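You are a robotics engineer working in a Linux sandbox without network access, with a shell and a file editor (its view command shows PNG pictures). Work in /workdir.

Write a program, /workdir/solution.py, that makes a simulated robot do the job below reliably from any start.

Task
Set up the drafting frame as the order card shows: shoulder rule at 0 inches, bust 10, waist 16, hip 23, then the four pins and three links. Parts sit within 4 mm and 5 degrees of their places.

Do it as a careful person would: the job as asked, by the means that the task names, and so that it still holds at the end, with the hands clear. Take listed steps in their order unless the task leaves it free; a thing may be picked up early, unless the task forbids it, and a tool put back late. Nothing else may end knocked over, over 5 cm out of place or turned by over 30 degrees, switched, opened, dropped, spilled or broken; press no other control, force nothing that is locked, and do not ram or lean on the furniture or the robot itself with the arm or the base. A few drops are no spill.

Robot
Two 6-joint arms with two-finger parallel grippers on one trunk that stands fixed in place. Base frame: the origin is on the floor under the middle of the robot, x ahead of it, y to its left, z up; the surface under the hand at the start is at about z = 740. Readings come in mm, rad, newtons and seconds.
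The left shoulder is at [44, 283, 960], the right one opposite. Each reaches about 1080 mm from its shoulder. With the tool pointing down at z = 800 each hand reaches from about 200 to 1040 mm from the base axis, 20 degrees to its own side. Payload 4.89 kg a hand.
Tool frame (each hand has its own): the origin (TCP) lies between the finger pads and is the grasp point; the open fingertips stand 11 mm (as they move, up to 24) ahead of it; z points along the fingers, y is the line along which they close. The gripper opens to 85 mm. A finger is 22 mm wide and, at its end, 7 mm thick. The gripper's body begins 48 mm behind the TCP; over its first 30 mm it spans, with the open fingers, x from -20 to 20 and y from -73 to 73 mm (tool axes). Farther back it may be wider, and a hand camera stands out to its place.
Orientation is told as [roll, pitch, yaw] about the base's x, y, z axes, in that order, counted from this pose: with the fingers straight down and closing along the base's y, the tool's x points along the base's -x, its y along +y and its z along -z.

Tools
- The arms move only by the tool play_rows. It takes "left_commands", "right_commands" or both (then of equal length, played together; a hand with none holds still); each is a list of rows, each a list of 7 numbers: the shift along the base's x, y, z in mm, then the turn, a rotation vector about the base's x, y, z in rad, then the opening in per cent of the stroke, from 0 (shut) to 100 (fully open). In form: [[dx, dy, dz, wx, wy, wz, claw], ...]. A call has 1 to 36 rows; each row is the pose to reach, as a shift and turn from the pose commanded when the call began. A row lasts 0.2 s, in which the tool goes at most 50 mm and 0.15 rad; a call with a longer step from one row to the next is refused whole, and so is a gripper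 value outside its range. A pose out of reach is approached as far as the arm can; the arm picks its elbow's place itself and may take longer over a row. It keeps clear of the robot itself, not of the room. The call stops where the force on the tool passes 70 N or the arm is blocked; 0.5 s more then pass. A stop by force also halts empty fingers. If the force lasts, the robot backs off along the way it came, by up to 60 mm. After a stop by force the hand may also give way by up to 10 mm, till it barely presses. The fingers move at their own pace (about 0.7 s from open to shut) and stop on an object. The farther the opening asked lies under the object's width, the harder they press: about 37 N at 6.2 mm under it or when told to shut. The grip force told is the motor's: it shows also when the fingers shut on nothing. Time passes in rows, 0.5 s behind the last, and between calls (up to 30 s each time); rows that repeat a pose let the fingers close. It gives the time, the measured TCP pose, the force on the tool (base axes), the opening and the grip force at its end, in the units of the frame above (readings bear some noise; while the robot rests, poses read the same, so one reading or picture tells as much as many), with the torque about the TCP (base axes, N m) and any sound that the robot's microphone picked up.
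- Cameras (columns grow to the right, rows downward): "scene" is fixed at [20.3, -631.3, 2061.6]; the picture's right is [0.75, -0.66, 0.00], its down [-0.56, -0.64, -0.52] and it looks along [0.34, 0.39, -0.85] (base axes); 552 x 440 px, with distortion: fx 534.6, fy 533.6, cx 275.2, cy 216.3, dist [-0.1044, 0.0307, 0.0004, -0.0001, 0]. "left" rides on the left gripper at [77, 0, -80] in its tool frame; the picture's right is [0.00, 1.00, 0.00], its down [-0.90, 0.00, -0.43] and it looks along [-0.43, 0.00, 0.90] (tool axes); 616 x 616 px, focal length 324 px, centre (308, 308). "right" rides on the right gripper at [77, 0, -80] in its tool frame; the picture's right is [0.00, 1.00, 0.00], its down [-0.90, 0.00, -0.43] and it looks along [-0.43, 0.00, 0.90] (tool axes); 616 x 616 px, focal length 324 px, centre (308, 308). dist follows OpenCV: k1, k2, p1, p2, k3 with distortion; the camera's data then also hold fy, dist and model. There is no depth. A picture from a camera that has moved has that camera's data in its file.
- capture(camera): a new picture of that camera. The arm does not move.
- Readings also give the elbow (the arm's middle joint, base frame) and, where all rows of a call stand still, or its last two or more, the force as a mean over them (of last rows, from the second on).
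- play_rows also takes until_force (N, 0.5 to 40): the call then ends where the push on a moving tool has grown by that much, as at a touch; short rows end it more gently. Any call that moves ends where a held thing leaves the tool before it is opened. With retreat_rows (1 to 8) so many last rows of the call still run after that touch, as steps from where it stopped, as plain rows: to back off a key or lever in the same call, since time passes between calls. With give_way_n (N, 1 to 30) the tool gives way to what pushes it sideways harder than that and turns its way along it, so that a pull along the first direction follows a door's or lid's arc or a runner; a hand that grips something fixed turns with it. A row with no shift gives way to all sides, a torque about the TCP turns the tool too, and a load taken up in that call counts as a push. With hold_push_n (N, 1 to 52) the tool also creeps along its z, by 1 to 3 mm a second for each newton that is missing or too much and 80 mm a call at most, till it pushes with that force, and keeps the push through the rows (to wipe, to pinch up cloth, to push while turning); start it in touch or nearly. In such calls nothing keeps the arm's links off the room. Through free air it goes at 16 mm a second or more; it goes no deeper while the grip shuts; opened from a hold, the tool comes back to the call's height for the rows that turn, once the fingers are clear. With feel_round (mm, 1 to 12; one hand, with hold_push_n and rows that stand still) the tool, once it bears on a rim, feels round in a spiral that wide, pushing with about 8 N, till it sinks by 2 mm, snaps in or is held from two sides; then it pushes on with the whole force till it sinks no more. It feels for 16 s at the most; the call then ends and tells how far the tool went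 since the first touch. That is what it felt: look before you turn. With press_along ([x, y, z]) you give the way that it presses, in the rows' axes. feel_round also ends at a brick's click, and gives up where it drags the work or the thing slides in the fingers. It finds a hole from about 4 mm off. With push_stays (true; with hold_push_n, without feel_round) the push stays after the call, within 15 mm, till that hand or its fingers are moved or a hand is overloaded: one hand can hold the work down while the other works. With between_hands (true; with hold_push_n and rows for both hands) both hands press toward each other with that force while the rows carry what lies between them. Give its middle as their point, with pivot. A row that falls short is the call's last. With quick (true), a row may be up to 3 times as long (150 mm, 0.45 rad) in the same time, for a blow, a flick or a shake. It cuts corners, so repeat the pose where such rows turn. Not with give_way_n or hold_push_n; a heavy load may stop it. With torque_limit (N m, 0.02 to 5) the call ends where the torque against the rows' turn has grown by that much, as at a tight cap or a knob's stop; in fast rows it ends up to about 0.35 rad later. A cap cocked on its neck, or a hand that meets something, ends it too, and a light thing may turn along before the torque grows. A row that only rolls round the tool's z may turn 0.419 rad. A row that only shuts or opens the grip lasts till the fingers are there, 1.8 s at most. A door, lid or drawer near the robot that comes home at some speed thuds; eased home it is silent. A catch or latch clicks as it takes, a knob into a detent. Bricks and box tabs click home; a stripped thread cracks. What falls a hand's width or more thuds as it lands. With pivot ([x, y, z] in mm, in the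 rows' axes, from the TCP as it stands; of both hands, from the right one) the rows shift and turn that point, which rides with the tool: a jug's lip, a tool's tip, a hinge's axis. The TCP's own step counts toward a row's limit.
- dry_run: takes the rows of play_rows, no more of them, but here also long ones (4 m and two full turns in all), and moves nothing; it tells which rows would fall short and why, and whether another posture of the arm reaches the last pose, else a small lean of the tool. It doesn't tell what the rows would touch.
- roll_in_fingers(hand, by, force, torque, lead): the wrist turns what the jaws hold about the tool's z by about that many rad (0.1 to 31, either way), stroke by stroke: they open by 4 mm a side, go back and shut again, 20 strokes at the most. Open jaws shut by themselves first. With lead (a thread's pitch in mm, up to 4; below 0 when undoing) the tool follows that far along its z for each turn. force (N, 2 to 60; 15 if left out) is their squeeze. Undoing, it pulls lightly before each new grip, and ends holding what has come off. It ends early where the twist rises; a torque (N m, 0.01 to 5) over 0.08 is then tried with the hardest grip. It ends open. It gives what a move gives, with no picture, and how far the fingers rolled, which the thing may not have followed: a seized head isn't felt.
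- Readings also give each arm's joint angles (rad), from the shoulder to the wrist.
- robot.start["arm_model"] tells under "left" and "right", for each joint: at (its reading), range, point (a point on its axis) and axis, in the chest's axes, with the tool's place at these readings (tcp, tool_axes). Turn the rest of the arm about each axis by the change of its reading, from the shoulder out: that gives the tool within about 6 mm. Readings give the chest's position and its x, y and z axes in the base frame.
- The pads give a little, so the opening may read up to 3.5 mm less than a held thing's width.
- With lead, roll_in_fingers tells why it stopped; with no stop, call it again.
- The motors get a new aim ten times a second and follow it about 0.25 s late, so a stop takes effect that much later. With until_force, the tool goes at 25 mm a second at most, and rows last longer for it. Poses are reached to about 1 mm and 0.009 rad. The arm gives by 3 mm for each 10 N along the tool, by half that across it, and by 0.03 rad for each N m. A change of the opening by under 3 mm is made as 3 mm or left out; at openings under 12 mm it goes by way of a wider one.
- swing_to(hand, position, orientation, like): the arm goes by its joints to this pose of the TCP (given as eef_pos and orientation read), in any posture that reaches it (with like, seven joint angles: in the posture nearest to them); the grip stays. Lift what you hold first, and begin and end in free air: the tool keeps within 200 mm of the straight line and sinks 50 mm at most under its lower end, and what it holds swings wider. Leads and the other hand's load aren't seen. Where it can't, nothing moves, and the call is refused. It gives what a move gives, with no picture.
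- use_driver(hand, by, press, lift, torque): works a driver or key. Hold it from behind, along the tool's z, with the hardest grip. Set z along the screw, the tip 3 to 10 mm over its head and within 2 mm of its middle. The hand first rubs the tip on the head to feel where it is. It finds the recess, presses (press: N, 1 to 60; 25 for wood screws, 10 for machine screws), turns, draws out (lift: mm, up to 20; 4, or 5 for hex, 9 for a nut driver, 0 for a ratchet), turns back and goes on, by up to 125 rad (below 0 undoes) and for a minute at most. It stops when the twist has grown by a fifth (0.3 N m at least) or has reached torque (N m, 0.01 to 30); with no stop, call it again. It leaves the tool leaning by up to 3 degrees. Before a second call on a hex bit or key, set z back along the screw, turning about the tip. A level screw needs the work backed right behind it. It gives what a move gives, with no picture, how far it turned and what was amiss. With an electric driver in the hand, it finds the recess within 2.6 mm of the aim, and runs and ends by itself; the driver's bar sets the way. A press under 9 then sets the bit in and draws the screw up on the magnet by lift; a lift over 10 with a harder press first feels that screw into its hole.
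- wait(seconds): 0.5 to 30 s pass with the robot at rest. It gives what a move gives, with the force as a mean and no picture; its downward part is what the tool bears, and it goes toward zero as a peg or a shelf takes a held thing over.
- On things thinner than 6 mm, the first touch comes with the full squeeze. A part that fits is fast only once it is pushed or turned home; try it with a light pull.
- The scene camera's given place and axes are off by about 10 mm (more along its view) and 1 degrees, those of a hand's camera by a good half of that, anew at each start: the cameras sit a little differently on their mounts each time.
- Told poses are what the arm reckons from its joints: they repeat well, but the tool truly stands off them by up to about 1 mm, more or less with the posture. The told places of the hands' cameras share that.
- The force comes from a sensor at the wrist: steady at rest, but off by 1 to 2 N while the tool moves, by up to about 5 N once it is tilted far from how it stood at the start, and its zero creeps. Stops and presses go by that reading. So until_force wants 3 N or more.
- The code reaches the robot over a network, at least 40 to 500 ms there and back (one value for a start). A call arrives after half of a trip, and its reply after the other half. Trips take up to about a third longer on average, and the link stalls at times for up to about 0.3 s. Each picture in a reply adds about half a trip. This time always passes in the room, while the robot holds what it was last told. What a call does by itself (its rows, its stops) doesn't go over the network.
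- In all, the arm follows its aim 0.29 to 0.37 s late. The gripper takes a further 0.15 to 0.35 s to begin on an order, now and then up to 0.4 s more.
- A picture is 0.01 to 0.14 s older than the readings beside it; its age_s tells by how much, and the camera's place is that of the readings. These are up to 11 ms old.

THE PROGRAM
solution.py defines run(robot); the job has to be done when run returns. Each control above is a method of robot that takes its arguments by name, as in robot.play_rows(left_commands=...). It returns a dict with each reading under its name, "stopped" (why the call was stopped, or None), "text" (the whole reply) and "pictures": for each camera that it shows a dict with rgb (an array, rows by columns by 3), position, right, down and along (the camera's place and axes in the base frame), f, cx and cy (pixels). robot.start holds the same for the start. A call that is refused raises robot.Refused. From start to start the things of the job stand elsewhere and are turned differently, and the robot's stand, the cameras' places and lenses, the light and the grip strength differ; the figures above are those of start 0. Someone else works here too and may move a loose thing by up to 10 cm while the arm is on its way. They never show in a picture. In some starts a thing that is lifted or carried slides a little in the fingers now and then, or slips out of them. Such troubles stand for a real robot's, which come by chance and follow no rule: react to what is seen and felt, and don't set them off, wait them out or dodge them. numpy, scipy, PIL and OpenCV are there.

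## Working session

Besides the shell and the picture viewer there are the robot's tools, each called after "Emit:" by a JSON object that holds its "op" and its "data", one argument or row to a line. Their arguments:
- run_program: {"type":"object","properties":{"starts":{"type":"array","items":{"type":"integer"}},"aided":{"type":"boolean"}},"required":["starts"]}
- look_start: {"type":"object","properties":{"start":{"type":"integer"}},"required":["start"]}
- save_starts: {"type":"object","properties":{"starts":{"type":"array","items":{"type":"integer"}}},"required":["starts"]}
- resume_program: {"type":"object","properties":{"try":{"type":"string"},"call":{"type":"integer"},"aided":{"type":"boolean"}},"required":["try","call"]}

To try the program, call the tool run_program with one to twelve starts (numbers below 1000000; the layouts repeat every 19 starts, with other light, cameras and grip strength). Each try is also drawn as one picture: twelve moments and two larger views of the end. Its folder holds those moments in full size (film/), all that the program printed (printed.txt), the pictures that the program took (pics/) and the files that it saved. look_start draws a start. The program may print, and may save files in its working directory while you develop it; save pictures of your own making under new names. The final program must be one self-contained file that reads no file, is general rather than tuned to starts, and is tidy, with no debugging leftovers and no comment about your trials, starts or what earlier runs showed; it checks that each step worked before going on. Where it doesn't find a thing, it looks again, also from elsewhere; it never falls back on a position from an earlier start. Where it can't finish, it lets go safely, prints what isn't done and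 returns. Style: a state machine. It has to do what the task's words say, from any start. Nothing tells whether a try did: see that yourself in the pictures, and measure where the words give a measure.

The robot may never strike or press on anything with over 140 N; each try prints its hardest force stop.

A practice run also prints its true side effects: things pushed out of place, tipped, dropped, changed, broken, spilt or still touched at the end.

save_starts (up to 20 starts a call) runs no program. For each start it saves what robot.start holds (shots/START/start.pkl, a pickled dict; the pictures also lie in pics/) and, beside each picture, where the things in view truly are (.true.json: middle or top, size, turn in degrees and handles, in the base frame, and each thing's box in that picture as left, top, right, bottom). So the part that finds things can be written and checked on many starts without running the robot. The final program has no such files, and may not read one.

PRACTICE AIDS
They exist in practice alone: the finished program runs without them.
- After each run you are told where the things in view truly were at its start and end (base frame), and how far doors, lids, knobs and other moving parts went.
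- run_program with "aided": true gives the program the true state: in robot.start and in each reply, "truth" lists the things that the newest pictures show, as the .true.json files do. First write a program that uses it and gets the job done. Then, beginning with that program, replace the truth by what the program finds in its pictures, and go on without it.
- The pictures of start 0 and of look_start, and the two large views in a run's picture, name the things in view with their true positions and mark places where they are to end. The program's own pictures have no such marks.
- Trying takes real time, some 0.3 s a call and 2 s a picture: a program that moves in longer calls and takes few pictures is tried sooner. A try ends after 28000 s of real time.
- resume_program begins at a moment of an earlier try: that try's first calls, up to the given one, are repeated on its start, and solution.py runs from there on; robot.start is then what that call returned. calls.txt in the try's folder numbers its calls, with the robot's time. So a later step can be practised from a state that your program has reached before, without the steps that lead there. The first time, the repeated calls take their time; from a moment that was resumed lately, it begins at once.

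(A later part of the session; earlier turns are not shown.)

```bash
cd /workdir && cat src/c_arm.py src/d_bench.py
```

```text
# ------------------------------------------------------------------ the arms

class Arm:
    """One arm: its reach, its moves and its camera."""

    def __init__(self, robot, side):
        self.robot, self.side = robot, side
        self.sign = 1 if side == "left" else -1
        self.reading = robot.start
        self.opening = FULL_GAP
        self.correction = np.eye(4)
        self.board = None
        self.offset = np.zeros(3)
        self.aim = self.told_pose()
        model = robot.start["arm_model"][side]
        points = np.array(model["point"]) + robot.start["chest position"]
        across = np.array(model["axis"][1])

        def span(first, second):
            way = points[second] - points[first]
            return np.linalg.norm(way - across * (way @ across))

        self.base = points[0]
        self.sideways = (points[5] - points[0]) @ across
        self.upper_arm, self.forearm = span(1, 3), span(3, 4)
        self.wrist = abs((points[6] - points[5]) @ model["axis"][5])
        self.tool_length = 100 + np.linalg.norm(np.array(model["tcp"]) - model["point"][6])

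    # What the arm reads

    def told_pose(self):
        pose = shift(*self.reading[self.side + "_eef_pos"])
        pose[:3, :3] = Rotation.from_euler("xyz", self.reading[self.side + "_orientation"]).as_matrix()
        return pose @ DOWN

    def pose(self):
        """The tool's pose in the frame in which this arm's pictures are measured."""
        return shift(*self.offset) @ self.told_pose()

    def commanded(self):
        return shift(*self.offset) @ self.aim

    def gap(self):
        return self.reading[self.side + "_finger_gap"]

    def look(self):
        """Take a picture.  The told places of tool and camera are averaged against their noise."""
        view = View(self.robot.capture(camera=self.side)["pictures"][self.side], self.gap())
        self.offset = (place_of(view.tool) - place_of(self.told_pose())) / 2
        view.told[:3, 3] -= self.offset
        view.remount(self.correction)
        return view

    # What the arm can reach

    def posture(self, pose):
        """The reach to spare (mm), the last joint's angle, the wrist's height and its skew."""
        along = pose[:3, 2]
        wrist = place_of(pose) - self.tool_length * along
        out = wrist - self.base
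        azimuth = (np.arctan2(out[1], out[0])
                   - np.arcsin(np.clip(self.sideways / np.hypot(*out[:2]), -1, 1)))
        across = np.array([-np.sin(azimuth), np.cos(azimuth), 0])
        link = unit(np.cross(along, across))
        out = out - self.wrist * link - self.sideways * across
        roll = np.arctan2(np.cross(link, -pose[:3, 0]) @ -along, link @ -pose[:3, 0])
        spare = min(self.upper_arm + self.forearm - np.linalg.norm(out), np.cross(out, across)[2] - 160)
        return spare, roll, self.base[2] + out[2], abs(along @ across)

    def spare_reach(self, pose):
        """The least margin at a pose (about mm): to the reach, the wrist's stops, the table and the other arm."""
        spare, roll, height, skew = self.posture(pose)
        x, y, _ = moved(pose, (0, 0, -self.tool_length))
        return min(spare, 300 * (2.92 - abs(roll)), 600 * (0.94 - skew),
                   height - NOMINAL_TABLE - 119, 0.75 * x + self.sign * y - 24)

    def yaw_and_tilt(self, pose):
        """An orientation as a tilt (rotation vector) after a yaw within the last joint's range."""
        axis = np.cross([0, 0, -1], pose[:3, 2])
        tilt = unit(axis) * np.arccos(np.clip(-pose[2, 2], -1, 1))
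        yaw = heading(twist([0, 0, 0, *-tilt]) @ pose @ DOWN)
        out = place_of(pose) - self.base
        near = np.arctan2(out[1], out[0]) + self.posture(pose)[1]
        return near + wrapped(yaw - near), tilt

    # Moving

    def play(self, poses, **options):
        """Go through poses, one a row.  Returns why the arm stopped early, or None."""
        poses = [shift(*-self.offset) @ pose for pose in poses]
        while poses:
            rows, turned = [], 0.0
            for before, pose in zip([self.aim] + poses, poses[:36]):
                turned += np.linalg.norm(turn_between(before, pose))
                if turned < 2.9:
                    rows.append([*(place_of(pose) - place_of(self.aim)), *turn_between(self.aim, pose),
                                 100 * self.opening / FULL_GAP])
            self.reading = self.robot.play_rows(**{self.side + "_commands": np.array(rows).tolist()}, **options)
            way, poses = [self.aim] + poses[:len(rows)], poses[len(rows):]
            here = self.told_pose()
            self.aim = way[-1]
            if self.reading["stopped"] or distance(self.aim, here) > 8:
                stages = [blend(a, b, share) for a, b in zip(way, way[1:]) for share in np.linspace(0, 1, 11)]
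                self.aim = min(stages, key=lambda stage: distance(stage, here)
                               + 100 * np.linalg.norm(turn_between(stage, here)))
                if distance(self.aim, here) > 2:
                    self.aim = placed_at(self.aim, place_of(here))
                return self.reading["stopped"] or "fell short"
        return None

    def follow(self, way, speed=45.0, turn_speed=0.13, **options):
        """Go along a list of poses at a speed (mm and rad a row), easing in and out."""
        way = [self.commanded()] + list(way)
        rows = np.cumsum([0] + [max(distance(a, b) / speed, np.linalg.norm(turn_between(a, b)) / turn_speed, 1e-6)
                                for a, b in zip(way, way[1:])])
        count = int(np.ceil(rows[-1])) + (rows[-1] > 2)
        pace = np.ones(count)
        if rows[-1] > 2:
            pace[[0, -1]] = 0.5
        stops = np.interp(pace.cumsum() / pace.sum() * rows[-1], rows, np.arange(len(way)))
        index = np.minimum(stops.astype(int), len(way) - 2)
        return self.play([blend(way[i], way[i + 1], stop - i) for i, stop in zip(index, stops)], **options)

    def go(self, pose, speed=45.0, **options):
        return self.follow([pose], speed, **options)

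    def feel(self, pose, force):
        """Go slowly toward a pose until the push grows by a force.  True if it touched."""
        return bool(self.go(pose, speed=4.0, until_force=force))

    def trim(self):
        """In free air: take part of the difference between aim and reading as lasting."""
        self.aim = blend(self.aim, self.told_pose(), 0.35)

    def settle(self, pose, points, tolerance):
        """Bring points of the tool frame to their level places at a pose, in spite of joint friction.

        Returns why the arm stopped early, or None.
        """
        stopped = self.go(pose, speed=10.0)
        for attempt in range(4):
            error = np.linalg.norm((moved(self.pose(), points) - moved(pose, points))[:, :2], axis=1).max()
            if stopped or error < tolerance * (1 + 0.2 * attempt):
                break
            self.trim()
            loosened = raised(pose, 4) @ twist([1, 1, 0, *(0.012 * (-1) ** attempt * np.ones(3))])
            stopped = self.play([loosened, loosened, pose])
        return stopped

    def set_gap(self, gap):
        if abs(gap - self.opening) > 0.5:
            self.opening = gap
            self.play([self.commanded()] * 2)

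    def view_pose(self, target, range_, yaw=0.0, lean=-10 * DEGREE, roll=0.0, above=15 * DEGREE):
        """A reachable pose that shows a target at a range, so far above the picture's middle."""
        out = unit((np.asarray(target) - self.base) * (1, 1, 0))
        for nearer, stretch in itertools.product((1.0, 0.8), np.arange(0, 46, 7.5) * DEGREE):
            tool = (twist([0, 0, 0, *(stretch * np.cross(out, [0, 0, 1]))])
                    @ pointing_down(yaw, lean) @ spin("x", roll))
            sight = moved(CAMERA_MOUNT, nearer * range_ * np.array([0, -np.sin(above), np.cos(above)]))
            tool = placed_at(tool, target - moved(tool, sight))
            if self.spare_reach(tool) > 15:
                return tool
        return None


# ------------------------------------------------------------------ the things on the bench

class Thing:
    """A part or a fixture; its pose is None as long as it is not known."""

    def __init__(self, name, kind, shape, pose=None):
        self.name, self.kind, self.shape, self.pose = name, kind, shape, pose
        self.placed = False

    def boxes(self):
        return [] if self.pose is None else self.shape.boxes(self.pose)


def footprint(part, pose, narrower=0.0):
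    """Points all over the underside of a rule or link."""
    x, y, z = part.shape.half - (narrower, narrower, 0)
    return moved(pose, [(u, v, -z) for u in np.linspace(-x, x, 65) for v in (-y, 0, y)])


def pin_spread(pose, far):
    """How far off the pose of a pin at rest may be, in its own axes; a lying pin's x points down."""
    if abs(pose[2, 2]) > 0.7:
        return far, far, 0.5, 0.003, 0.003, 0.001
    return 0.5, far, far, 0.1 * far, 0.003, 0.001


def silhouette_overlap(view, gold, counted, pose):
    """Common and joint area of a pin's outline and the gold around it; uncounted pixels weigh little."""
    hulls = [pixels for _, pixels in PIN.hulls(view, pose)]
    if not view.sees(place_of(pose)[None])[0]:
        return 0, 0
    pixels, depth = view.project(place_of(pose))
    radius = int(34 * view.focal / depth)
    left, top = np.maximum(pixels.astype(int) - radius, 0)
    window = np.s_[top:int(pixels[1]) + radius, left:int(pixels[0]) + radius]
    drawn = np.zeros(gold[window].shape, np.uint8)
    for hull in hulls:
        cv2.fillConvexPoly(drawn, np.round(8 * (hull - (left, top))).astype(np.int32), 1, shift=3)
    untold = drawn & ~counted[window] & ~gold[window]
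    return (drawn & gold[window]).sum(), (drawn | gold[window]).sum() - 0.7 * untold.sum()


def unlikeness(view, box, top):
    """How much each pixel on the top of a rule differs in colour from what is usual around it."""
    rows, columns = np.nonzero(top)
    colours, unlike = view.image[rows, columns], np.zeros(top.shape)
    spots = view.on_level(np.column_stack([columns, rows]), box.pose[2, 3] + box.half[2])
    stretch = np.round(moved(inverse(box.pose), spots)[:, 0] / 15)
    for number in np.unique(stretch):
        own, usual = stretch == number, np.median(colours[np.abs(stretch - number) < 5], axis=0)
        unlike[rows[own], columns[own]] = np.linalg.norm(colours[own] - usual, axis=1) / np.linalg.norm(usual)
    return unlike


def climb(pose, worth):
    """Search around a pin's pose, ever more closely, for one that is worth more."""
    chance = np.random.default_rng(0)
    for spread in (1.0, 0.8, 0.6, 0.45, 0.3, 0.2):
        steps = spread * chance.normal(0, (4, 4, 4, 0.5, 0.5, 0), (36, 6))
        pose = max([pose] + [pose @ twist(step) for step in steps], key=worth)
    return pose


class Bench:
    """What is known of the things on the table, and how to find them in pictures."""

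    def __init__(self):
        self.board = Thing("board", "fixture", BOARD)
        self.rule_tray = Thing("rule tray", "fixture", RULE_TRAY)
        self.link_tray = Thing("link tray", "fixture", LINK_TRAY)
        self.rules = {name: Thing(name + " rule", "rule", rule_shape(RULE_COLOURS[name])) for name in RULE_INCHES}
        spots = {name: (PIN_PLACES[name], station_y(inches)) for name, inches in RULE_INCHES.items()}
        self.links = {name: Thing(name + " link", "link", link_shape(np.hypot(*np.subtract(spots[a], spots[b]))))
                      for name, a, b, _ in LINK_ORDER}
        self.pins = []
        self.empty_places = []

    # What stands in the way

    def table(self):
        return NOMINAL_TABLE if self.board.pose is None else self.board.pose[2, 3] - BOARD_SIZE[2]

    def slabs(self):
        return [*self.rules.values(), *self.links.values()]

    def things(self):
        return [self.board, self.rule_tray, self.link_tray, *self.slabs(), *self.pins]

    def part_boxes(self, without=()):
        return [box for part in self.slabs() + self.pins if part not in without for box in part.boxes()]

    def supports(self, without=()):
        return self.board.boxes() + self.rule_tray.boxes() + self.link_tray.boxes() + self.part_boxes(without)

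    def blockers(self, without=()):
        """What can hide an edge; the trays are sunk a little, so as not to hide what lies on them."""
        trays = self.rule_tray.boxes() + self.link_tray.boxes()
        return [Box(raised(box.pose, -1.5), box.half) for box in trays] + self.part_boxes(without)

    def card(self):
        """The room behind the board in which the order card stands."""
        return Box(self.board.pose @ shift(*CARD_FOOT) @ spin("y", CARD_LEAN) @ shift(100, 0, 130),
                   np.array([100.0, CARD_HALF_WIDTH, 180.0]))

    def obstacles(self, without=()):
        """Everything to keep clear of, with the table and the card."""
        boxes = self.supports(without) + [Box(shift(z=self.table() - 200), np.array([3e3, 3e3, 200]))]
        return boxes if self.board.pose is None else boxes + [self.card()]

    def floor_under(self, points, without=()):
        """The height of whatever is uppermost at the places of some points."""
        heights = np.full(len(points), self.table())
        for box in self.supports(without):
            top = box.pose[2, 3] + np.abs(box.pose[2, :3]) @ box.half
            level = np.column_stack([points[:, :2], np.full(len(points), box.pose[2, 3])])
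            heights = np.where(depth_outside([box], level) < 0, np.maximum(heights, top), heights)
        return heights

    def pin_holes(self):
        """Each hole that can take a pin: the thing that it is in, and the seated pin's pose."""
        holes = [(self.link_tray, x, y) for x, y in LINK_TRAY_HOLES]
        holes += [(rule, x, 0) for rule in self.rules.values() for x in RULE_PIN_HOLES.values()]
        return [(thing, thing.pose @ shift(x, y, thing.shape.half[2] + PIN_COLLAR))
                for thing, x, y in holes if thing.pose is not None]

    def lies_free(self, part):
        """Whether a part could slide: it is not in a hole or on the studs."""
        if part.kind == "pin":
            return all(distance(part.pose, pose) > 5 for _, pose in self.pin_holes())
        within = inverse(self.board.pose) @ part.pose
        return abs(within[1, 3]) > station_y(0) + 20 or within[2, 3] > 8 or footprint(part, within)[:, 0].min() > STUD_X[1]

    # Finding the fixtures

    def spot_cloth(self, views):
        """The board's rough pose from the colour of its cloth, or None."""
        chart = Chart((720, 0, NOMINAL_TABLE + BOARD_SIZE[2]), (400, 650), 4.0)
        value, seen = chart.merge(views, is_cloth)
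        value = cv2.morphologyEx(value, cv2.MORPH_CLOSE, np.ones((7, 7), np.uint8))
        size = np.ptp(CLOTH_X), np.ptp(CLOTH_Y)
        score, pose = find_rectangles(chart, value, seen, size, np.arange(-20, 21, 2) * DEGREE,
                                      band=30, coverage=0.5)[0]
        return pose @ shift(-np.mean(CLOTH_X), -np.mean(CLOTH_Y)) if score > 0.6 else None

    def find_board(self, views, guess):
        """The board's pose, if both the ends and the ticks of its scale bear it out, or None."""
        guess = fit(ROUGH_BOARD, views, guess, (10, 0.1, 0.5, 0.001, 0.001, 0.03), 25).pose
        fits = [fit(BOARD, views, guess @ shift(y=y), (2, 3, 0.5, 0.001, 0.001, 0.01), 3)
                for y in np.arange(-32, 33, 4)]
        best = max(fits, key=lambda found: found.support("ticks") + found.support("end"))
        good = best.support("ticks") > 0.15 and min(best.support("end"), best.support("scale")) > 0.4
        return levelled(best.pose) if good else None

    def find_tray(self, tray, views, centre):
        size = 2 * tray.shape.half
        chart = Chart((*centre[:2], self.table() + size[2]), (300, 300), 3.0)
        value, seen = chart.merge(views, is_tray)
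        on_board = depth_outside(self.board.boxes(), chart.points.reshape(-1, 3) * (1, 1, 0)
                                 + (0, 0, self.table() + 1), wider=5) < 0
        value[on_board.reshape(value.shape)] = 0
        angles = heading(self.board.pose) + np.arange(-30, 31, 2) * DEGREE
        score, pose = find_rectangles(chart, value, seen, size, angles, band=15, coverage=0.6)[0]
        found = fit(tray.shape, views, raised(pose, -size[2] / 2), (8, 8, 0.1, 0.001, 0.001, 0.04), 10,
                    self.part_boxes() + self.board.boxes())
        if score > 0.5 and found.support() > 0.4:
            tray.pose = levelled(found.pose)

    # Finding the parts

    def refit(self, part, views, guess, spread, reach, **options):
        return fit(part.shape, views, guess, spread, reach, self.blockers([part]), **options)

    def refit_at_rest(self, part, views, guess, reach):
        """Fit a loose part near a guess; a rule or link is taken to lie flat unless a tilt fits better."""
        if part.kind == "pin":
            return self.refit(part, views, guess, pin_spread(guess, reach), reach)
        free = self.refit(part, views, guess, (reach, reach, 3, 0.15, 0.03, 0.02), reach)
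        flats = []
        for pose, far in ((levelled(free.pose), 2.5), (levelled(guess), reach)):
            floor = np.percentile(self.floor_under(footprint(part, pose), [part]), 90)
            if abs(floor + part.shape.half[2] - pose[2, 3]) < 3:
                pose[2, 3] = floor + part.shape.half[2]
            flats.append(self.refit(part, views, pose, (far, far, 0.4, 0.003, 0.002, 0.02), far))
        flat = max(flats, key=part.shape.evidence)
        return flat if part.shape.evidence(flat) > part.shape.evidence(free) - 0.08 else free

    def find_slab(self, part, views, centre):
        """Look for a rule or a link around a place; returns its pose, or None.

        Links differ only in their lengths, so both ends of a link have to be seen.
        A part that is not found lying flat may have rolled onto an edge.
        """
        size, is_rule = 2 * part.shape.half, part.kind == "rule"
        chart = Chart((*centre[:2], self.table() + 22), (330, 330), 2.0)
        value, seen = chart.merge(views, part.shape.colour)
        places = find_rectangles(chart, value, seen, size, np.arange(0, 180, 2.5) * DEGREE, count=4)
        places = [pose for score, pose in places if score > max(0.15, 0.5 * places[0][0])]
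        for rolls, spread in (([0], 0.02), ([-0.4, 0.4, -0.8, 0.8, -1.5, 1.5], 0.15)):
            fits = []
            for pose in places:
                guesses = [raised(pose, -size[2] / 2) @ shift(x) @ spin("z", turn) @ spin("x", roll)
                           for x in (0, -14, 14) for turn in (0, np.pi)[:1 + is_rule] for roll in rolls]
                rough = max((fit(part.shape, views, guess, (8, 6, 6, spread, 0.04, 0.04), 9) for guess in guesses),
                            key=Fit.merit)
                fits.append(self.refit_at_rest(part, views, rough.pose, 4))
            fits = [found for found in fits if part.shape.evidence(found) > part.shape.enough
                    and sum(found.seen(end) > 11 and found.support(end) > 0.4 for end in ENDS) >= 2 - is_rule]
            if fits:
                pose = max(fits, key=Fit.merit).pose
                return pose if is_rule or pose[2, 2] > 0 else pose @ spin("x", np.pi)
        return None

    def pin_guesses(self, view, pixel):
        """The ways in which a pin could rest where a view shows gold at a pixel."""
        attitudes = [(PIN_SHORT, np.eye(4))] + [
            (PIN_RADIUS, spin("z", yaw) @ spin("y", np.pi / 2)) for yaw in np.arange(32) * np.pi / 16]
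        spots = np.array([view.on_level(pixel, self.table() + z) for z in (8, 20, 35)])
        solid = self.blockers(self.pins) + self.board.boxes()[:1]
        for level in {self.table(), *self.floor_under(spots, self.pins)}:
            for height, attitude in attitudes:
                middle = view.on_level(pixel, level + height + 2.5 * attitude[2, 2]) - 2.5 * attitude[:3, 2]
                if depth_outside(solid, middle[None] - (0, 0, 3))[0] > 0:
                    yield placed_at(attitude, middle)
        for _, pose in self.pin_holes():
            seen_at, depth = view.project(place_of(pose))
            if np.linalg.norm(seen_at - pixel) < 12 * view.focal / depth:
                yield pose

    def gold_in(self, view):
        """Masks of the gold in a view that may be a loose pin, and of the pixels that tell either way.

        On the yellow rule only broad patches count that are clearly darker or brighter than the rule.
        """
        brass, glare = is_brass(view.image) > 0.4, is_glare(view.image) > 0.5
        free = view.open.copy()
        for pin, solid in itertools.product(self.pins, PIN.solids):
            free &= ~cv2.dilate(view.outline(moved(pin.pose, solid)), disc(7))
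        gold, counted = cv2.erode(cv2.dilate(brass.astype(np.uint8), disc(7)), disc(5)), free & ~glare
        for box in self.rules["bust"].boxes():
            corners = np.array(list(itertools.product((-1, 1), repeat=3)))
            whole = view.outline(moved(box.pose, (box.half + 1.5) * corners))
            top = view.outline(moved(box.pose, (box.half - (1, 1, 0)) * corners[1::2])) & free
            unlike = unlikeness(view, box, top)
            gold = (gold & ~whole) | cv2.morphologyEx(top & (unlike > 0.27) & (brass | glare), cv2.MORPH_OPEN, disc(5))
            gold |= whole & ~top & cv2.morphologyEx(gold, cv2.MORPH_CLOSE, disc(15))
            counted = (counted & ~whole) | (top & (unlike < 0.13))
        return gold & free, counted

    def gold_spots(self, view, gold):
        """The middles of the patches of gold that are about as thick as a pin."""
        thickness = cv2.distanceTransform(gold, cv2.DIST_L2, 3)
        _, labels, stats, middles = cv2.connectedComponentsWithStats(gold)
        for label in 1 + np.flatnonzero(stats[1:, cv2.CC_STAT_AREA] > 60):
            spot = view.on_level(middles[label], self.table() + 20)
            scale = view.focal / view.project(spot)[1]
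            thick = thickness[labels == label].max() / scale
            if scale > 0.6 and 3.5 < thick < 15 and not hidden_by([self.card()], view.eye, spot[None])[0]:
                yield thick, view, middles[label], spot

    def find_pins(self, views):
        """The poses of the pins that the views show, but not where the hand has twice come for nothing.

        A pin stands or lies level, unless it fits much better aslant, as when it leans on an edge.
        """
        golds, counted = zip(*map(self.gold_in, views))

        def likeness(pose):
            common, joint = np.sum([silhouette_overlap(*each, pose) for each in zip(views, golds, counted)], axis=0)
            return common / max(joint, 1)

        def merit(item):
            return likeness(item.pose) + PIN.evidence(item)

        found, blockers = [], self.blockers(self.pins)
        settled = [place for place, other in itertools.combinations(self.empty_places, 2)
                   if np.linalg.norm(place - other) < 12]
        patches = [patch for view, gold in zip(views, golds) for patch in self.gold_spots(view, gold)]
        for _, view, pixel, spot in sorted(patches, key=lambda patch: -patch[0]):
            if any(np.linalg.norm(np.cross(point - view.eye, unit(spot - view.eye))) < 11 for point in settled):
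                continue
            guesses = sorted(self.pin_guesses(view, pixel), key=likeness, reverse=True)
            best = max((fit(PIN, views, guess, pin_spread(guess, 2.0), 3.5, blockers) for guess in guesses[:4]),
                       key=merit)
            if merit(best) < 1.5 and sum(other.sees(spot[None])[0] for other in views) > 1:
                unlike = {tuple(np.round(guess[:3, 2])): guess for guess in reversed(guesses)}
                aslant = max((fit(PIN, views, climb(guess, likeness), (2, 2, 2, 0.15, 0.15, 0.001), 3.5, blockers)
                              for guess in unlike.values()), key=merit)
                best = aslant if merit(aslant) > merit(best) + 0.12 else best
            if merit(best) > 1.05 and min(likeness(best.pose), PIN.evidence(best)) > PIN.enough:
                settled += [moved(best.pose, (0, 0, z)) for z in (-6, 6, 20)]
                found.append(best.pose)
        return found

    def update_slabs(self, views, centre):
        """Bring what is known of the trays, rules and links up to date with views of a place."""
        for tray, side in ((self.rule_tray, 1), (self.link_tray, -1)):
            if 380 < side * moved(inverse(self.board.pose), centre)[1] < 620:
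                self.find_tray(tray, views, centre)
        for part in self.slabs():
            if not part.placed and part.pose is not None and views[0].sees(place_of(part.pose)[None])[0]:
                found = self.refit_at_rest(part, views, part.pose, 4)
                part.pose = found.pose if part.shape.evidence(found) > 0.5 else None
        for part in self.slabs():
            if part.pose is None:
                part.pose = self.find_slab(part, views, centre)

    def update_pins(self, views, centre):
        """Find the loose pins around a place anew."""
        self.pins = [pin for pin in self.pins if pin.placed or (
            pin.pose is not None and np.linalg.norm(place_of(pin.pose)[:2] - centre[:2]) > 200)]
        self.pins += [Thing("pin", "pin", PIN, pose) for pose in self.find_pins(views)]
```

```bash
cd /workdir && cat src/e_plan.py
```

```text
# ------------------------------------------------------------------ planning

# A grip is the tool's pose in the part's frame, with the opening on the way in and out.
# Only a grip that lets the camera see the holes can be used to fit a part in its place.
# Where the fingers stand out under the part, it has to be let go so much short of its seat,
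# and a part that was taken on edge is let go so far rolled.
Grip = namedtuple("Grip", "pose width gap cost for_fitting short roll", defaults=[0.0, 0.0])

# A site is a pose for a part, the thing by which it is found, and how far the part sinks in.
Site = namedtuple("Site", "pose anchor entry")

Move = namedtuple("Move", "cost arm grip pick site place")

STAGING_COST = 6.0
VEER = 18 * DEGREE


def low_corner(width, lean):
    """The pad's lowest corner from the TCP, in a level frame with the camera on its -x side."""
    return moved(pointing_down(0, lean), (PAD_HALF * np.sign(lean), 0, fingertip(width)))


def grips_across(part, holds):
    """Grips across a rule or link at holds (x, yaw, lean, cost, for_fitting), more or less deep and wide."""
    half = part.shape.half
    width = 2 * half[1]
    grips = []
    for (x, yaw, lean, cost, for_fitting), (clear, room, extra) in itertools.product(
            holds, ((1.5, 16, 0.0), (1.5, 8, 1.0), (3.5, 12, 1.0), (5.0, 8, 2.5))):
        corner = low_corner(width, lean)
        tool = shift(x - fingertip(width) * np.sin(lean), 0, clear - half[2] - corner[2])
        grips.append(Grip(tool @ pointing_down(yaw, lean), width, width + room, cost + extra, for_fitting))
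    return grips


def slab_grips(part):
    if part.kind == "rule":
        near = RULE_STUD_HOLES[0] + 85
        holds = [(near, 0, 0, 0.0, True), (near + 14, 0, 0, 0.6, True), (near - 14, 0, 0, 0.8, True)]
        holds += [(x, yaw, 0, 1.0 + abs(x) / 100, False) for x in (0, -45, 45, -90, 90) for yaw in (0, np.pi)]
    else:
        holds = [(min(0, from_end - part.shape.half[0]), 0, lean * DEGREE, cost, True)
                 for from_end, lean, cost in ((95, 0, 0.0), (105, -12, 0.6), (119, -22, 1.4), (70, 0, 0.8))]
        holds += [(x, 0, 0, 1.0 + abs(x) / 100, False) for x in (0, 30, 60)]
    return grips_across(part, holds)


def rolled_grips(part):
    """Upright grips that only shift a rule or link which has rolled onto an edge; let go, it falls flat."""
    x, y, z = part.shape.half
    roll = np.arctan2(part.pose[2, 1], part.pose[2, 2])
    if abs(roll) < 8 * DEGREE:
        return []
    width, depth = np.abs(spin("x", roll)[1:3, 1:3]) @ (y, z) * (2, 1)
    let_go = np.clip(roll, -50 * DEGREE, 50 * DEGREE)
    grips = []
    for share, yaw, (clear, room, cost) in itertools.product(
            (0, -0.3, 0.3, -0.6, 0.6), (0, np.pi), ((1.5, 14, 2.0), (4.0, 8, 3.5))):
        tool = shift(share * x) @ spin("x", -roll) @ shift(z=fingertip(width) + clear - depth) @ pointing_down(yaw)
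        hand, margins = hand_points(round(width + room))
        lowest = min((moved(spin("x", let_go) @ tool, hand)[:, 2] - margins).min() - 0.5,
                     moved(spin("x", let_go), outline_points(part))[:, 2].min())
        grips.append(Grip(tool, width, width + room, cost + 2 * abs(share), False, -lowest - z, let_go))
    return [grip for grip in grips if grip.short < 30]


def pin_grips():
    """Grips on the collar: from above, leaning for more reach, and aslant for a lying pin."""
    width, low = 2 * PIN_RADIUS, 1.3 - PIN_COLLAR
    holds = [(0, (x, 0, low), 0.15 * abs(x)) for x in (0, -4, 4)] + [(0, (0, 0, low + 3.5), 2.0)]
    holds += [(lean, (-5 * np.sign(lean), 0, low), cost)
              for lean, cost in ((15, 1.0), (26, 1.8), (-15, 2.0), (-26, 4.0))]
    holds += [(-60, (4.0 + 0.8 * step, 0, -8.0 - 0.5 * step), 4.0 + 0.8 * step) for step in range(3)]
    grips = []
    for (lean, corner, cost), (room, extra) in itertools.product(holds, ((16, 0.0), (8, 1.0))):
        tool = shift(*(corner - low_corner(width, lean * DEGREE))) @ pointing_down(0, lean * DEGREE)
        grips.append(Grip(tool, width, width + room, cost + extra, lean > -45, max(0.0, low - corner[2])))
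    return grips


def lying_pin_grips():
    """Grips that only shift a lying or leaning pin: across its collar or a shaft, or from end to end.

    Where there is little room, the fingers open less and dip less far below the pin's axis.
    """
    length, middle = PIN_LONG + PIN_SHORT, (PIN_LONG - PIN_SHORT) / 2
    holds = [(2 * PIN_RADIUS, shift(x), abs(x) / 5) for x in (0, -7, 7)]
    holds += [(2 * PIN_RADIUS, spin("y", lean * DEGREE), 1.0 + abs(lean) / 20) for lean in (-40, -20, 20, 40)]
    holds += [(PIN_SHAFT, shift(x) @ spin("y", np.sign(x) * lean * DEGREE), cost + lean / 20)
              for x, cost in ((20, 2.5), (29, 3.5), (-19, 4.5)) for lean in (0, 20, 40)]
    holds += [(length, shift(middle, y) @ spin("z", np.pi / 2), 3.0 + abs(y) / 5) for y in (0, -5, 5)]
    manners = ((5.5, 14, 0.0), (5.5, 7, 1.0), (2.0, 10, 1.5), (-0.5, 10, 3.0), (-3.0, 10, 6.0))
    grips = []
    for (width, frame, cost), (dip, room, extra), yaw in itertools.product(holds, manners, (0, np.pi)):
        if dip > 0 or width == 2 * PIN_RADIUS:
            tool = spin("y", -np.pi / 2) @ frame @ shift(z=fingertip(width) - dip) @ pointing_down(yaw)
            grips.append(Grip(tool, width, width + room, cost + extra, False, 9 * abs(frame[0, 2])))
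    return grips


def grips_on(part):
    """The usual grips on a part, and those that only serve to get it out of the way in which it lies."""
    if part.kind == "pin":
        return pin_grips(), lying_pin_grips() if part.pose[2, 2] < 0.9 else []
    return slab_grips(part), rolled_grips(part)


def shoves(part, ahead):
    """Ways to shift a part with shut fingers: a pivot, a step from it, and fingertip poses with their costs.

    A pin is pushed from behind.  A rule or link is pressed from above, and dragged or swung about one end.
    """
    if part.kind == "pin":
        for angle in ahead + np.arange(16) * np.pi / 8:
            frame = shift(*place_of(part.pose)) @ spin("z", angle)
            x, y, z = moved(inverse(frame) @ part.pose, outline_points(part)).T
            tips = [(frame @ shift(x[(np.abs(y - aside) < 14) & (z > height)].min() - 15, aside, height),
                     cost + abs(aside) / 8)
                    for height, cost in ((-4.5, 0.0), (0.0, 0.5), (3.8, 1.5)) for aside in (0, -3, 3, -7, 7)]
            yield from ((frame, (length, 0, 0, 0, 0, 0), tips) for length in (30, 55, 90, 130, 170, 210))
    else:
        frame, (end, _, top) = levelled(part.pose), part.shape.half
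        for way in (-1, 1):
            tips = [(placed_at(frame, moved(part.pose, (way * x, 0, top))), cost)
                    for x, cost in ((end - 35, 0.0), (end - 70, 1.0))]
            yield from ((frame @ shift(-way * end), (0, 0, 0, 0, 0, turn), tips) for turn in (-0.4, -0.2, 0.2, 0.4))
            yield from ((frame, (length, 0, 0, 0, 0, 0), tips) for length in (-110, -60, 60, 110))


def like_poses(part, pose):
    """The poses that a part's symmetry makes alike."""
    count = {"rule": 1, "link": 2, "pin": 24}[part.kind]
    if part.kind == "pin" and abs(pose[2, 2]) < 0.7:
        across = unit(np.cross([0, 0, 1], pose[:3, 2]))
        pose = pose.copy()
        pose[:3, 0], pose[:3, 1] = np.cross(across, pose[:3, 2]), across
        count = 2
    return [pose @ spin("z", turn) for turn in np.arange(count) * 2 * np.pi / count]


def key_points(part):
    """The points of a part that have to meet studs, pins or a hole, in its own frame."""
    if part.kind == "pin":
        return np.array([(0, 0, -PIN_SHORT)])
    x, _, z = part.shape.half
    xs = RULE_STUD_HOLES if part.kind == "rule" else (LINK_OVERHANG - x, x - LINK_OVERHANG)
    return np.array([(u, 0, -z) for u in xs])


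def misfit(part, pose, goal):
    """How far a part's key points lie beside their places, and how far above them."""
    points = key_points(part)
    away = moved(pose, points) - moved(goal, points)
    if part.kind == "link":
        away -= np.outer(np.clip(away @ goal[:3, 0], -2, 2), goal[:3, 0])
    return np.linalg.norm(away[:, :2], axis=1).max(), away[:, 2].max()


def outline_points(part):
    """Points all over a part, in its own frame."""
    signs = np.array(list(itertools.product((-1, 1), repeat=3))).reshape(2, 2, 2, 3)
    return np.vstack([moved(box.pose, surface_points(signs * box.half, 8.0))
                      for box in part.shape.boxes(np.eye(4))])


def boxes_near(boxes, points, margin):
    low, high = points.min(axis=0) - margin, points.max(axis=0) + margin
    spans = [np.abs(box.pose[:3, :3]) @ box.half for box in boxes]
    return [box for box, span in zip(boxes, spans)
            if (box.pose[:3, 3] + span > low).all() and (box.pose[:3, 3] - span < high).all()]


def hand_is_clear(tool, gaps, boxes, wider):
    for gap in gaps:
        points, room = hand_points(round(gap))
        points = moved(tool, points)
        if (depth_outside(boxes_near(boxes, points, 15), points, wider) < room).any():
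            return False
    return True


class Planner:
    """Chooses arms, grips, stopping places and ways through the air."""

    def __init__(self, bench, arms):
        self.bench, self.arms = bench, arms

    def hold_at(self, arm, part, pose, grip, boxes):
        """The cheapest way for an arm to hold a part at a pose: (cost, the part's pose) or None."""
        options = []
        for like in like_poses(part, pose):
            tool = like @ grip.pose
            spare = min(arm.spare_reach(tool), arm.spare_reach(raised(tool, 55)))
            if spare > 6:
                options.append((1.5 * ramp(spare, 50, 6) + 0.1 * arm.posture(tool)[1] ** 2, like))
        best = None
        for cost, like in sorted(options, key=lambda option: option[0]):
            if best and cost > best[0]:
                break
            for wider, extra in ((4.0, 0.0), (0.7, 1.0)):
                if hand_is_clear(like @ grip.pose, (grip.gap, grip.width), boxes, wider):
                    best = min(best or (np.inf,), (cost + extra, like), key=lambda option: option[0])
                    break
        return best

    def can_put(self, arm, part, tool, width):
        """Whether a tool pose is safe, allowing for fingertips that touch down just before the part."""
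        return (arm.spare_reach(tool) > -15
                and hand_is_clear(raised(tool, 6), (width,), self.bench.obstacles([part]), -1.0))

    def resting_sites(self, part):
        """Places on the board where a part can wait for another grip or for the other arm."""
        bench = self.bench
        if part.kind == "pin":
            wanted = [bench.rules[name].pose @ shift(x) for name, x in PIN_PLACES.items()]
            taken = wanted + [pin.pose for pin in bench.pins if pin.pose is not None]
            sites = [Site(pose, thing, PIN_SHORT - PIN_COLLAR) for thing, pose in bench.pin_holes()]
            sites += [Site(bench.board.pose @ shift(x, y, PIN_RADIUS) @ spin("z", yaw) @ spin("y", np.pi / 2), None, 0.0)
                      for x, y in ((-30, 165), (-30, -203)) for yaw in np.arange(8) * np.pi / 4]
            return [site for site in sites if all(distance(site.pose, other) > 30 for other in taken)]
        sites = []
        for x, y in itertools.product((-50, 0, 50), (-150, -40, 60, 160)):
            pose = bench.board.pose @ shift(x, y) @ spin("z", np.pi / 2)
            heights = bench.floor_under(footprint(part, pose @ shift(y=-6)), [part])
            heights = np.maximum(heights, bench.floor_under(footprint(part, pose @ shift(y=6)), [part]))
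            bearing = np.flatnonzero(heights > heights.max() - 1.5) / len(heights)
            if bearing.min() < 0.38 and bearing.max() > 0.62 and heights.max() < pose[2, 3] + RULE_SIZE[2] + 2:
                pose = raised(pose, heights.max() - pose[2, 3] + part.shape.half[2])
                sites += [Site(pose @ spin("z", turn), None, 0.0) for turn in (0, np.pi)[:1 + (part.kind == "rule")]]
        return sites

    def plan(self, part, goal, shunned=()):
        """The first move of the cheapest chain of up to three that brings a part to its goal, or None.

        The move bears the cost of the whole chain.  Shunned grips have been tried without success.
        """
        boxes = self.bench.obstacles([part])
        usual, makeshift = grips_on(part)
        grips, sites = usual + makeshift, [goal, *self.resting_sites(part)]

        @functools.lru_cache(maxsize=None)
        def hold(number, side, kind, short):
            pose = part.pose if number is None else sites[number].pose @ spin("x", grips[kind].roll)
            found = self.hold_at(self.arms[side], part, raised(pose, short), grips[kind], boxes)
            return found and (found[0], raised(found[1], -short))

        def shunning(side, grip):
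            return 0.25 * sum(1 + np.allclose(grip.pose, tried) for other, tried in shunned
                              if other == side and np.allclose(grip.pose[:3, :3], tried[:3, :3])) ** 2

        @functools.lru_cache(maxsize=None)
        def best_move(source, target):
            best = None
            kinds = np.argsort([grip.cost for grip in (grips if source is None else usual)])
            for kind, side in itertools.product(kinds, self.arms):
                grip = grips[kind]
                if (best and grip.cost > best.cost) or (target == 0 and not grip.for_fitting):
                    continue
                pick = hold(source, side, kind, 0.0)
                place = pick and hold(target, side, kind, grip.short)
                if place:
                    cost = grip.cost + pick[0] + place[0] + distance(pick[1], place[1]) / 1000
                    cost += shunning(side, grip) if source is None else 0.0
                    if not best or cost < best.cost:
                        best = Move(cost, self.arms[side], grip, pick[1], sites[target], place[1])
            return best

        chains = []
        for stops in range(3):
            if chains and min(move.cost for move in chains) < STAGING_COST * stops + 3:
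                break
            for way in itertools.permutations(range(1, len(sites)), stops):
                moves = list(itertools.takewhile(bool, map(best_move, (None, *way), (*way, 0))))
                if len(moves) > stops:
                    chains.append(moves[0]._replace(cost=sum(move.cost for move in moves) + STAGING_COST * stops))
            if chains and stops:
                break
        return min(chains, key=lambda move: move.cost, default=None)

    def pinch(self, rule, pose, name):
        """A grip far from the studs by which a rule can be pinched into a pose: (arm, grip) or None."""
        boxes = self.bench.obstacles([rule])
        grips = grips_across(rule, [(x, 0, 0, abs(x - PIN_PLACES[name]) / 100, False) for x in range(-10, 151, 20)])
        options = [(grip.cost + hold[0] + distance(pose, shift(*arm.base)) / 300, arm, grip)
                   for arm in self.arms.values() for grip in grips if grip.gap > grip.width + 10
                   for hold in [self.hold_at(arm, rule, pose, grip, boxes)] if hold]
        return min(options, key=lambda option: option[0])[1:] if options else None

    def crowding(self, part, motions):
        """How hemmed in a part would lie after some motions; without bounds if it had to climb on the way."""
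        bench = self.bench
        if part.kind == "pin":
            bottom = place_of(part.pose)[None] - (0, 0, PIN_RADIUS)
        else:
            bottom = footprint(part, part.pose, narrower=2.5)
        points = np.array([moved(motion, bottom) for motion in motions])
        rise = (bench.floor_under(points.reshape(-1, 3), [part]).reshape(len(motions), -1) - points[..., 2]).max(axis=1)
        end = motions[-1] @ part.pose
        x = moved(inverse(bench.board.pose), place_of(end))[0]
        if (rise - np.minimum.accumulate(rise)).max() > 2.5 or abs(x - 15) > BOARD_SIZE[0] / 2 + 25:
            return np.inf
        if part.kind == "pin":
            around = place_of(end) + [(u, v, 0) for u, v in itertools.product(np.linspace(-28, 28, 9), repeat=2)]
            steps = bench.floor_under(around, [part]) - (bottom[0, 2] + rise[-1])
            hemmed = 14 * np.mean(steps > 2.5) + 4 * np.mean(steps < -2.5)
        else:
            boxes, grips = bench.obstacles([part]), sorted(sum(grips_on(part), []), key=lambda grip: grip.cost)
            hemmed = next((grip.cost for grip in grips for arm in self.arms.values()
                           if self.hold_at(arm, part, end, grip, boxes)), 12.0)
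        return hemmed + 3 * ramp(x, -100, -180)

    def nudge(self, part, tried):
        """The best way to shift a part into the open: the arm, its poses and the part's new place; or None.

        Ways are shunned that lead to places to which it was to go before, or that press it over an edge.
        """
        boxes, options = self.bench.obstacles([part]), []
        for pivot, step, tips in shoves(part, heading(self.bench.board.pose)):
            length = abs(step[0]) + 2 * RULE_SIZE[0] * abs(step[5]) / 3
            motions = [pivot @ twist(share * np.array(step)) @ inverse(pivot)
                       for share in np.linspace(0, 1, int(length / 10) + 2)]
            end = place_of(motions[-1] @ part.pose)
            cost = self.crowding(part, motions) + length / 70 + 3 * sum(np.linalg.norm(end - old) < 25 for old in tried)
            for tip, extra in tips if cost < np.inf else ():
                floor = self.bench.floor_under(np.array([place_of(motion @ tip) for motion in motions]), [part])
                tipping = part.kind != "pin" and floor.min() < floor[0] - 4
                options.append((cost + extra + 6 * tipping, motions, tip, end))
        for _, motions, tip, end in sorted(options, key=lambda option: option[0]):
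            for yaw in np.array([0, 2, 1, 3][:4 if part.kind == "pin" else 2]) * np.pi / 2:
                way = [motion @ tip @ shift(z=fingertip(0)) @ pointing_down(yaw) for motion in motions]
                spare, arm = max(((min(map(arm.spare_reach, (raised(way[0], 45), way[0], raised(way[-1], 45)))), arm)
                                  for arm in self.arms.values()), key=lambda option: option[0])
                if spare > 6 and all(hand_is_clear(tool, [0], boxes, 0.3) for tool in way):
                    return arm, way, end
        return None

    def veers(self, part, poses, turn):
        """Choices of extra yaw for the start and the end of a carry.

        A long part travels askew to the board: should it fall, it cannot wedge beside a rule or in a gap.
        """
        if part is None or part.kind == "pin":
            return [(0.0, 0.0)]
        in_line = np.array([abs(np.sin(heading(pose) - heading(self.bench.board.pose))) < 0.3 for pose in poses])
        veer = in_line * np.copysign(VEER, turn) * (1, -1 if abs(turn) > 2 * VEER else 1)
        return [veer, -veer, 0 * veer][:3 if in_line.any() else 1]

    def route(self, arm, goal, part=None, held=None):
        """Poses that lead up, across and down to a goal, clear of all that is known; or None."""
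        start = arm.commanded()
        points = hand_points(int(round(arm.gap() / 8) * 8))[0][::2]
        if part:
            points = np.vstack([points, moved(held, outline_points(part))])
        else:
            held = np.eye(4)
        boxes = self.bench.obstacles([part])
        (yaw_from, tilt_from), (yaw_to, tilt_to) = arm.yaw_and_tilt(start), arm.yaw_and_tilt(goal)
        first, last = place_of(start @ held), place_of(goal @ held)
        count = int(max(np.linalg.norm(last - first) / 15, abs(yaw_to - yaw_from) / 0.1,
                        np.linalg.norm(tilt_to - tilt_from) / 0.1)) + 2
        inward = unit((arm.base - (first + last) / 2) * (1, 1, 0))
        clear = 9.0 if part else 25.0
        veers = self.veers(part if count > 5 else None, (start @ held, goal @ held), yaw_to - yaw_from)
        for veer, bulge, height in itertools.product(veers, (0, 50, 110, 180), (42, 55, 70, 90, 120)):
            stages = [(0.0, veer[0] * k / 3) for k in range(3) if veer[0]]
            stages += [(share, np.interp(share, (0, 1), veer)) for share in np.linspace(0, 1, count)]
            stages += [(1.0, veer[1] * k / 3) for k in (2, 1, 0) if veer[1]]
            way = []
            for number, (share, extra) in enumerate(stages):
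                tool = (twist([0, 0, 0, *(tilt_from + share * (tilt_to - tilt_from))])
                        @ pointing_down(yaw_from + share * (yaw_to - yaw_from) + extra))
                place = first + share * (last - first) + bulge * np.sin(np.pi * share) * inward
                tool = placed_at(tool, place - place_of(tool @ held))
                lift = max(0.0, self.bench.table() + height + (0 if part else 30) - moved(tool, points)[:, 2].min())
                tool = raised(tool, lift)
                swept, from_end = moved(tool, points), min(number, len(stages) - 1 - number)
                room = depth_outside(boxes_near(boxes, swept, clear), swept).min()
                if room < clear * min(1.0, 0.1 + from_end / 3) or (from_end and arm.spare_reach(tool) < 0):
                    break
                way.append(tool)
            else:
                return way + [goal]
        return None
```

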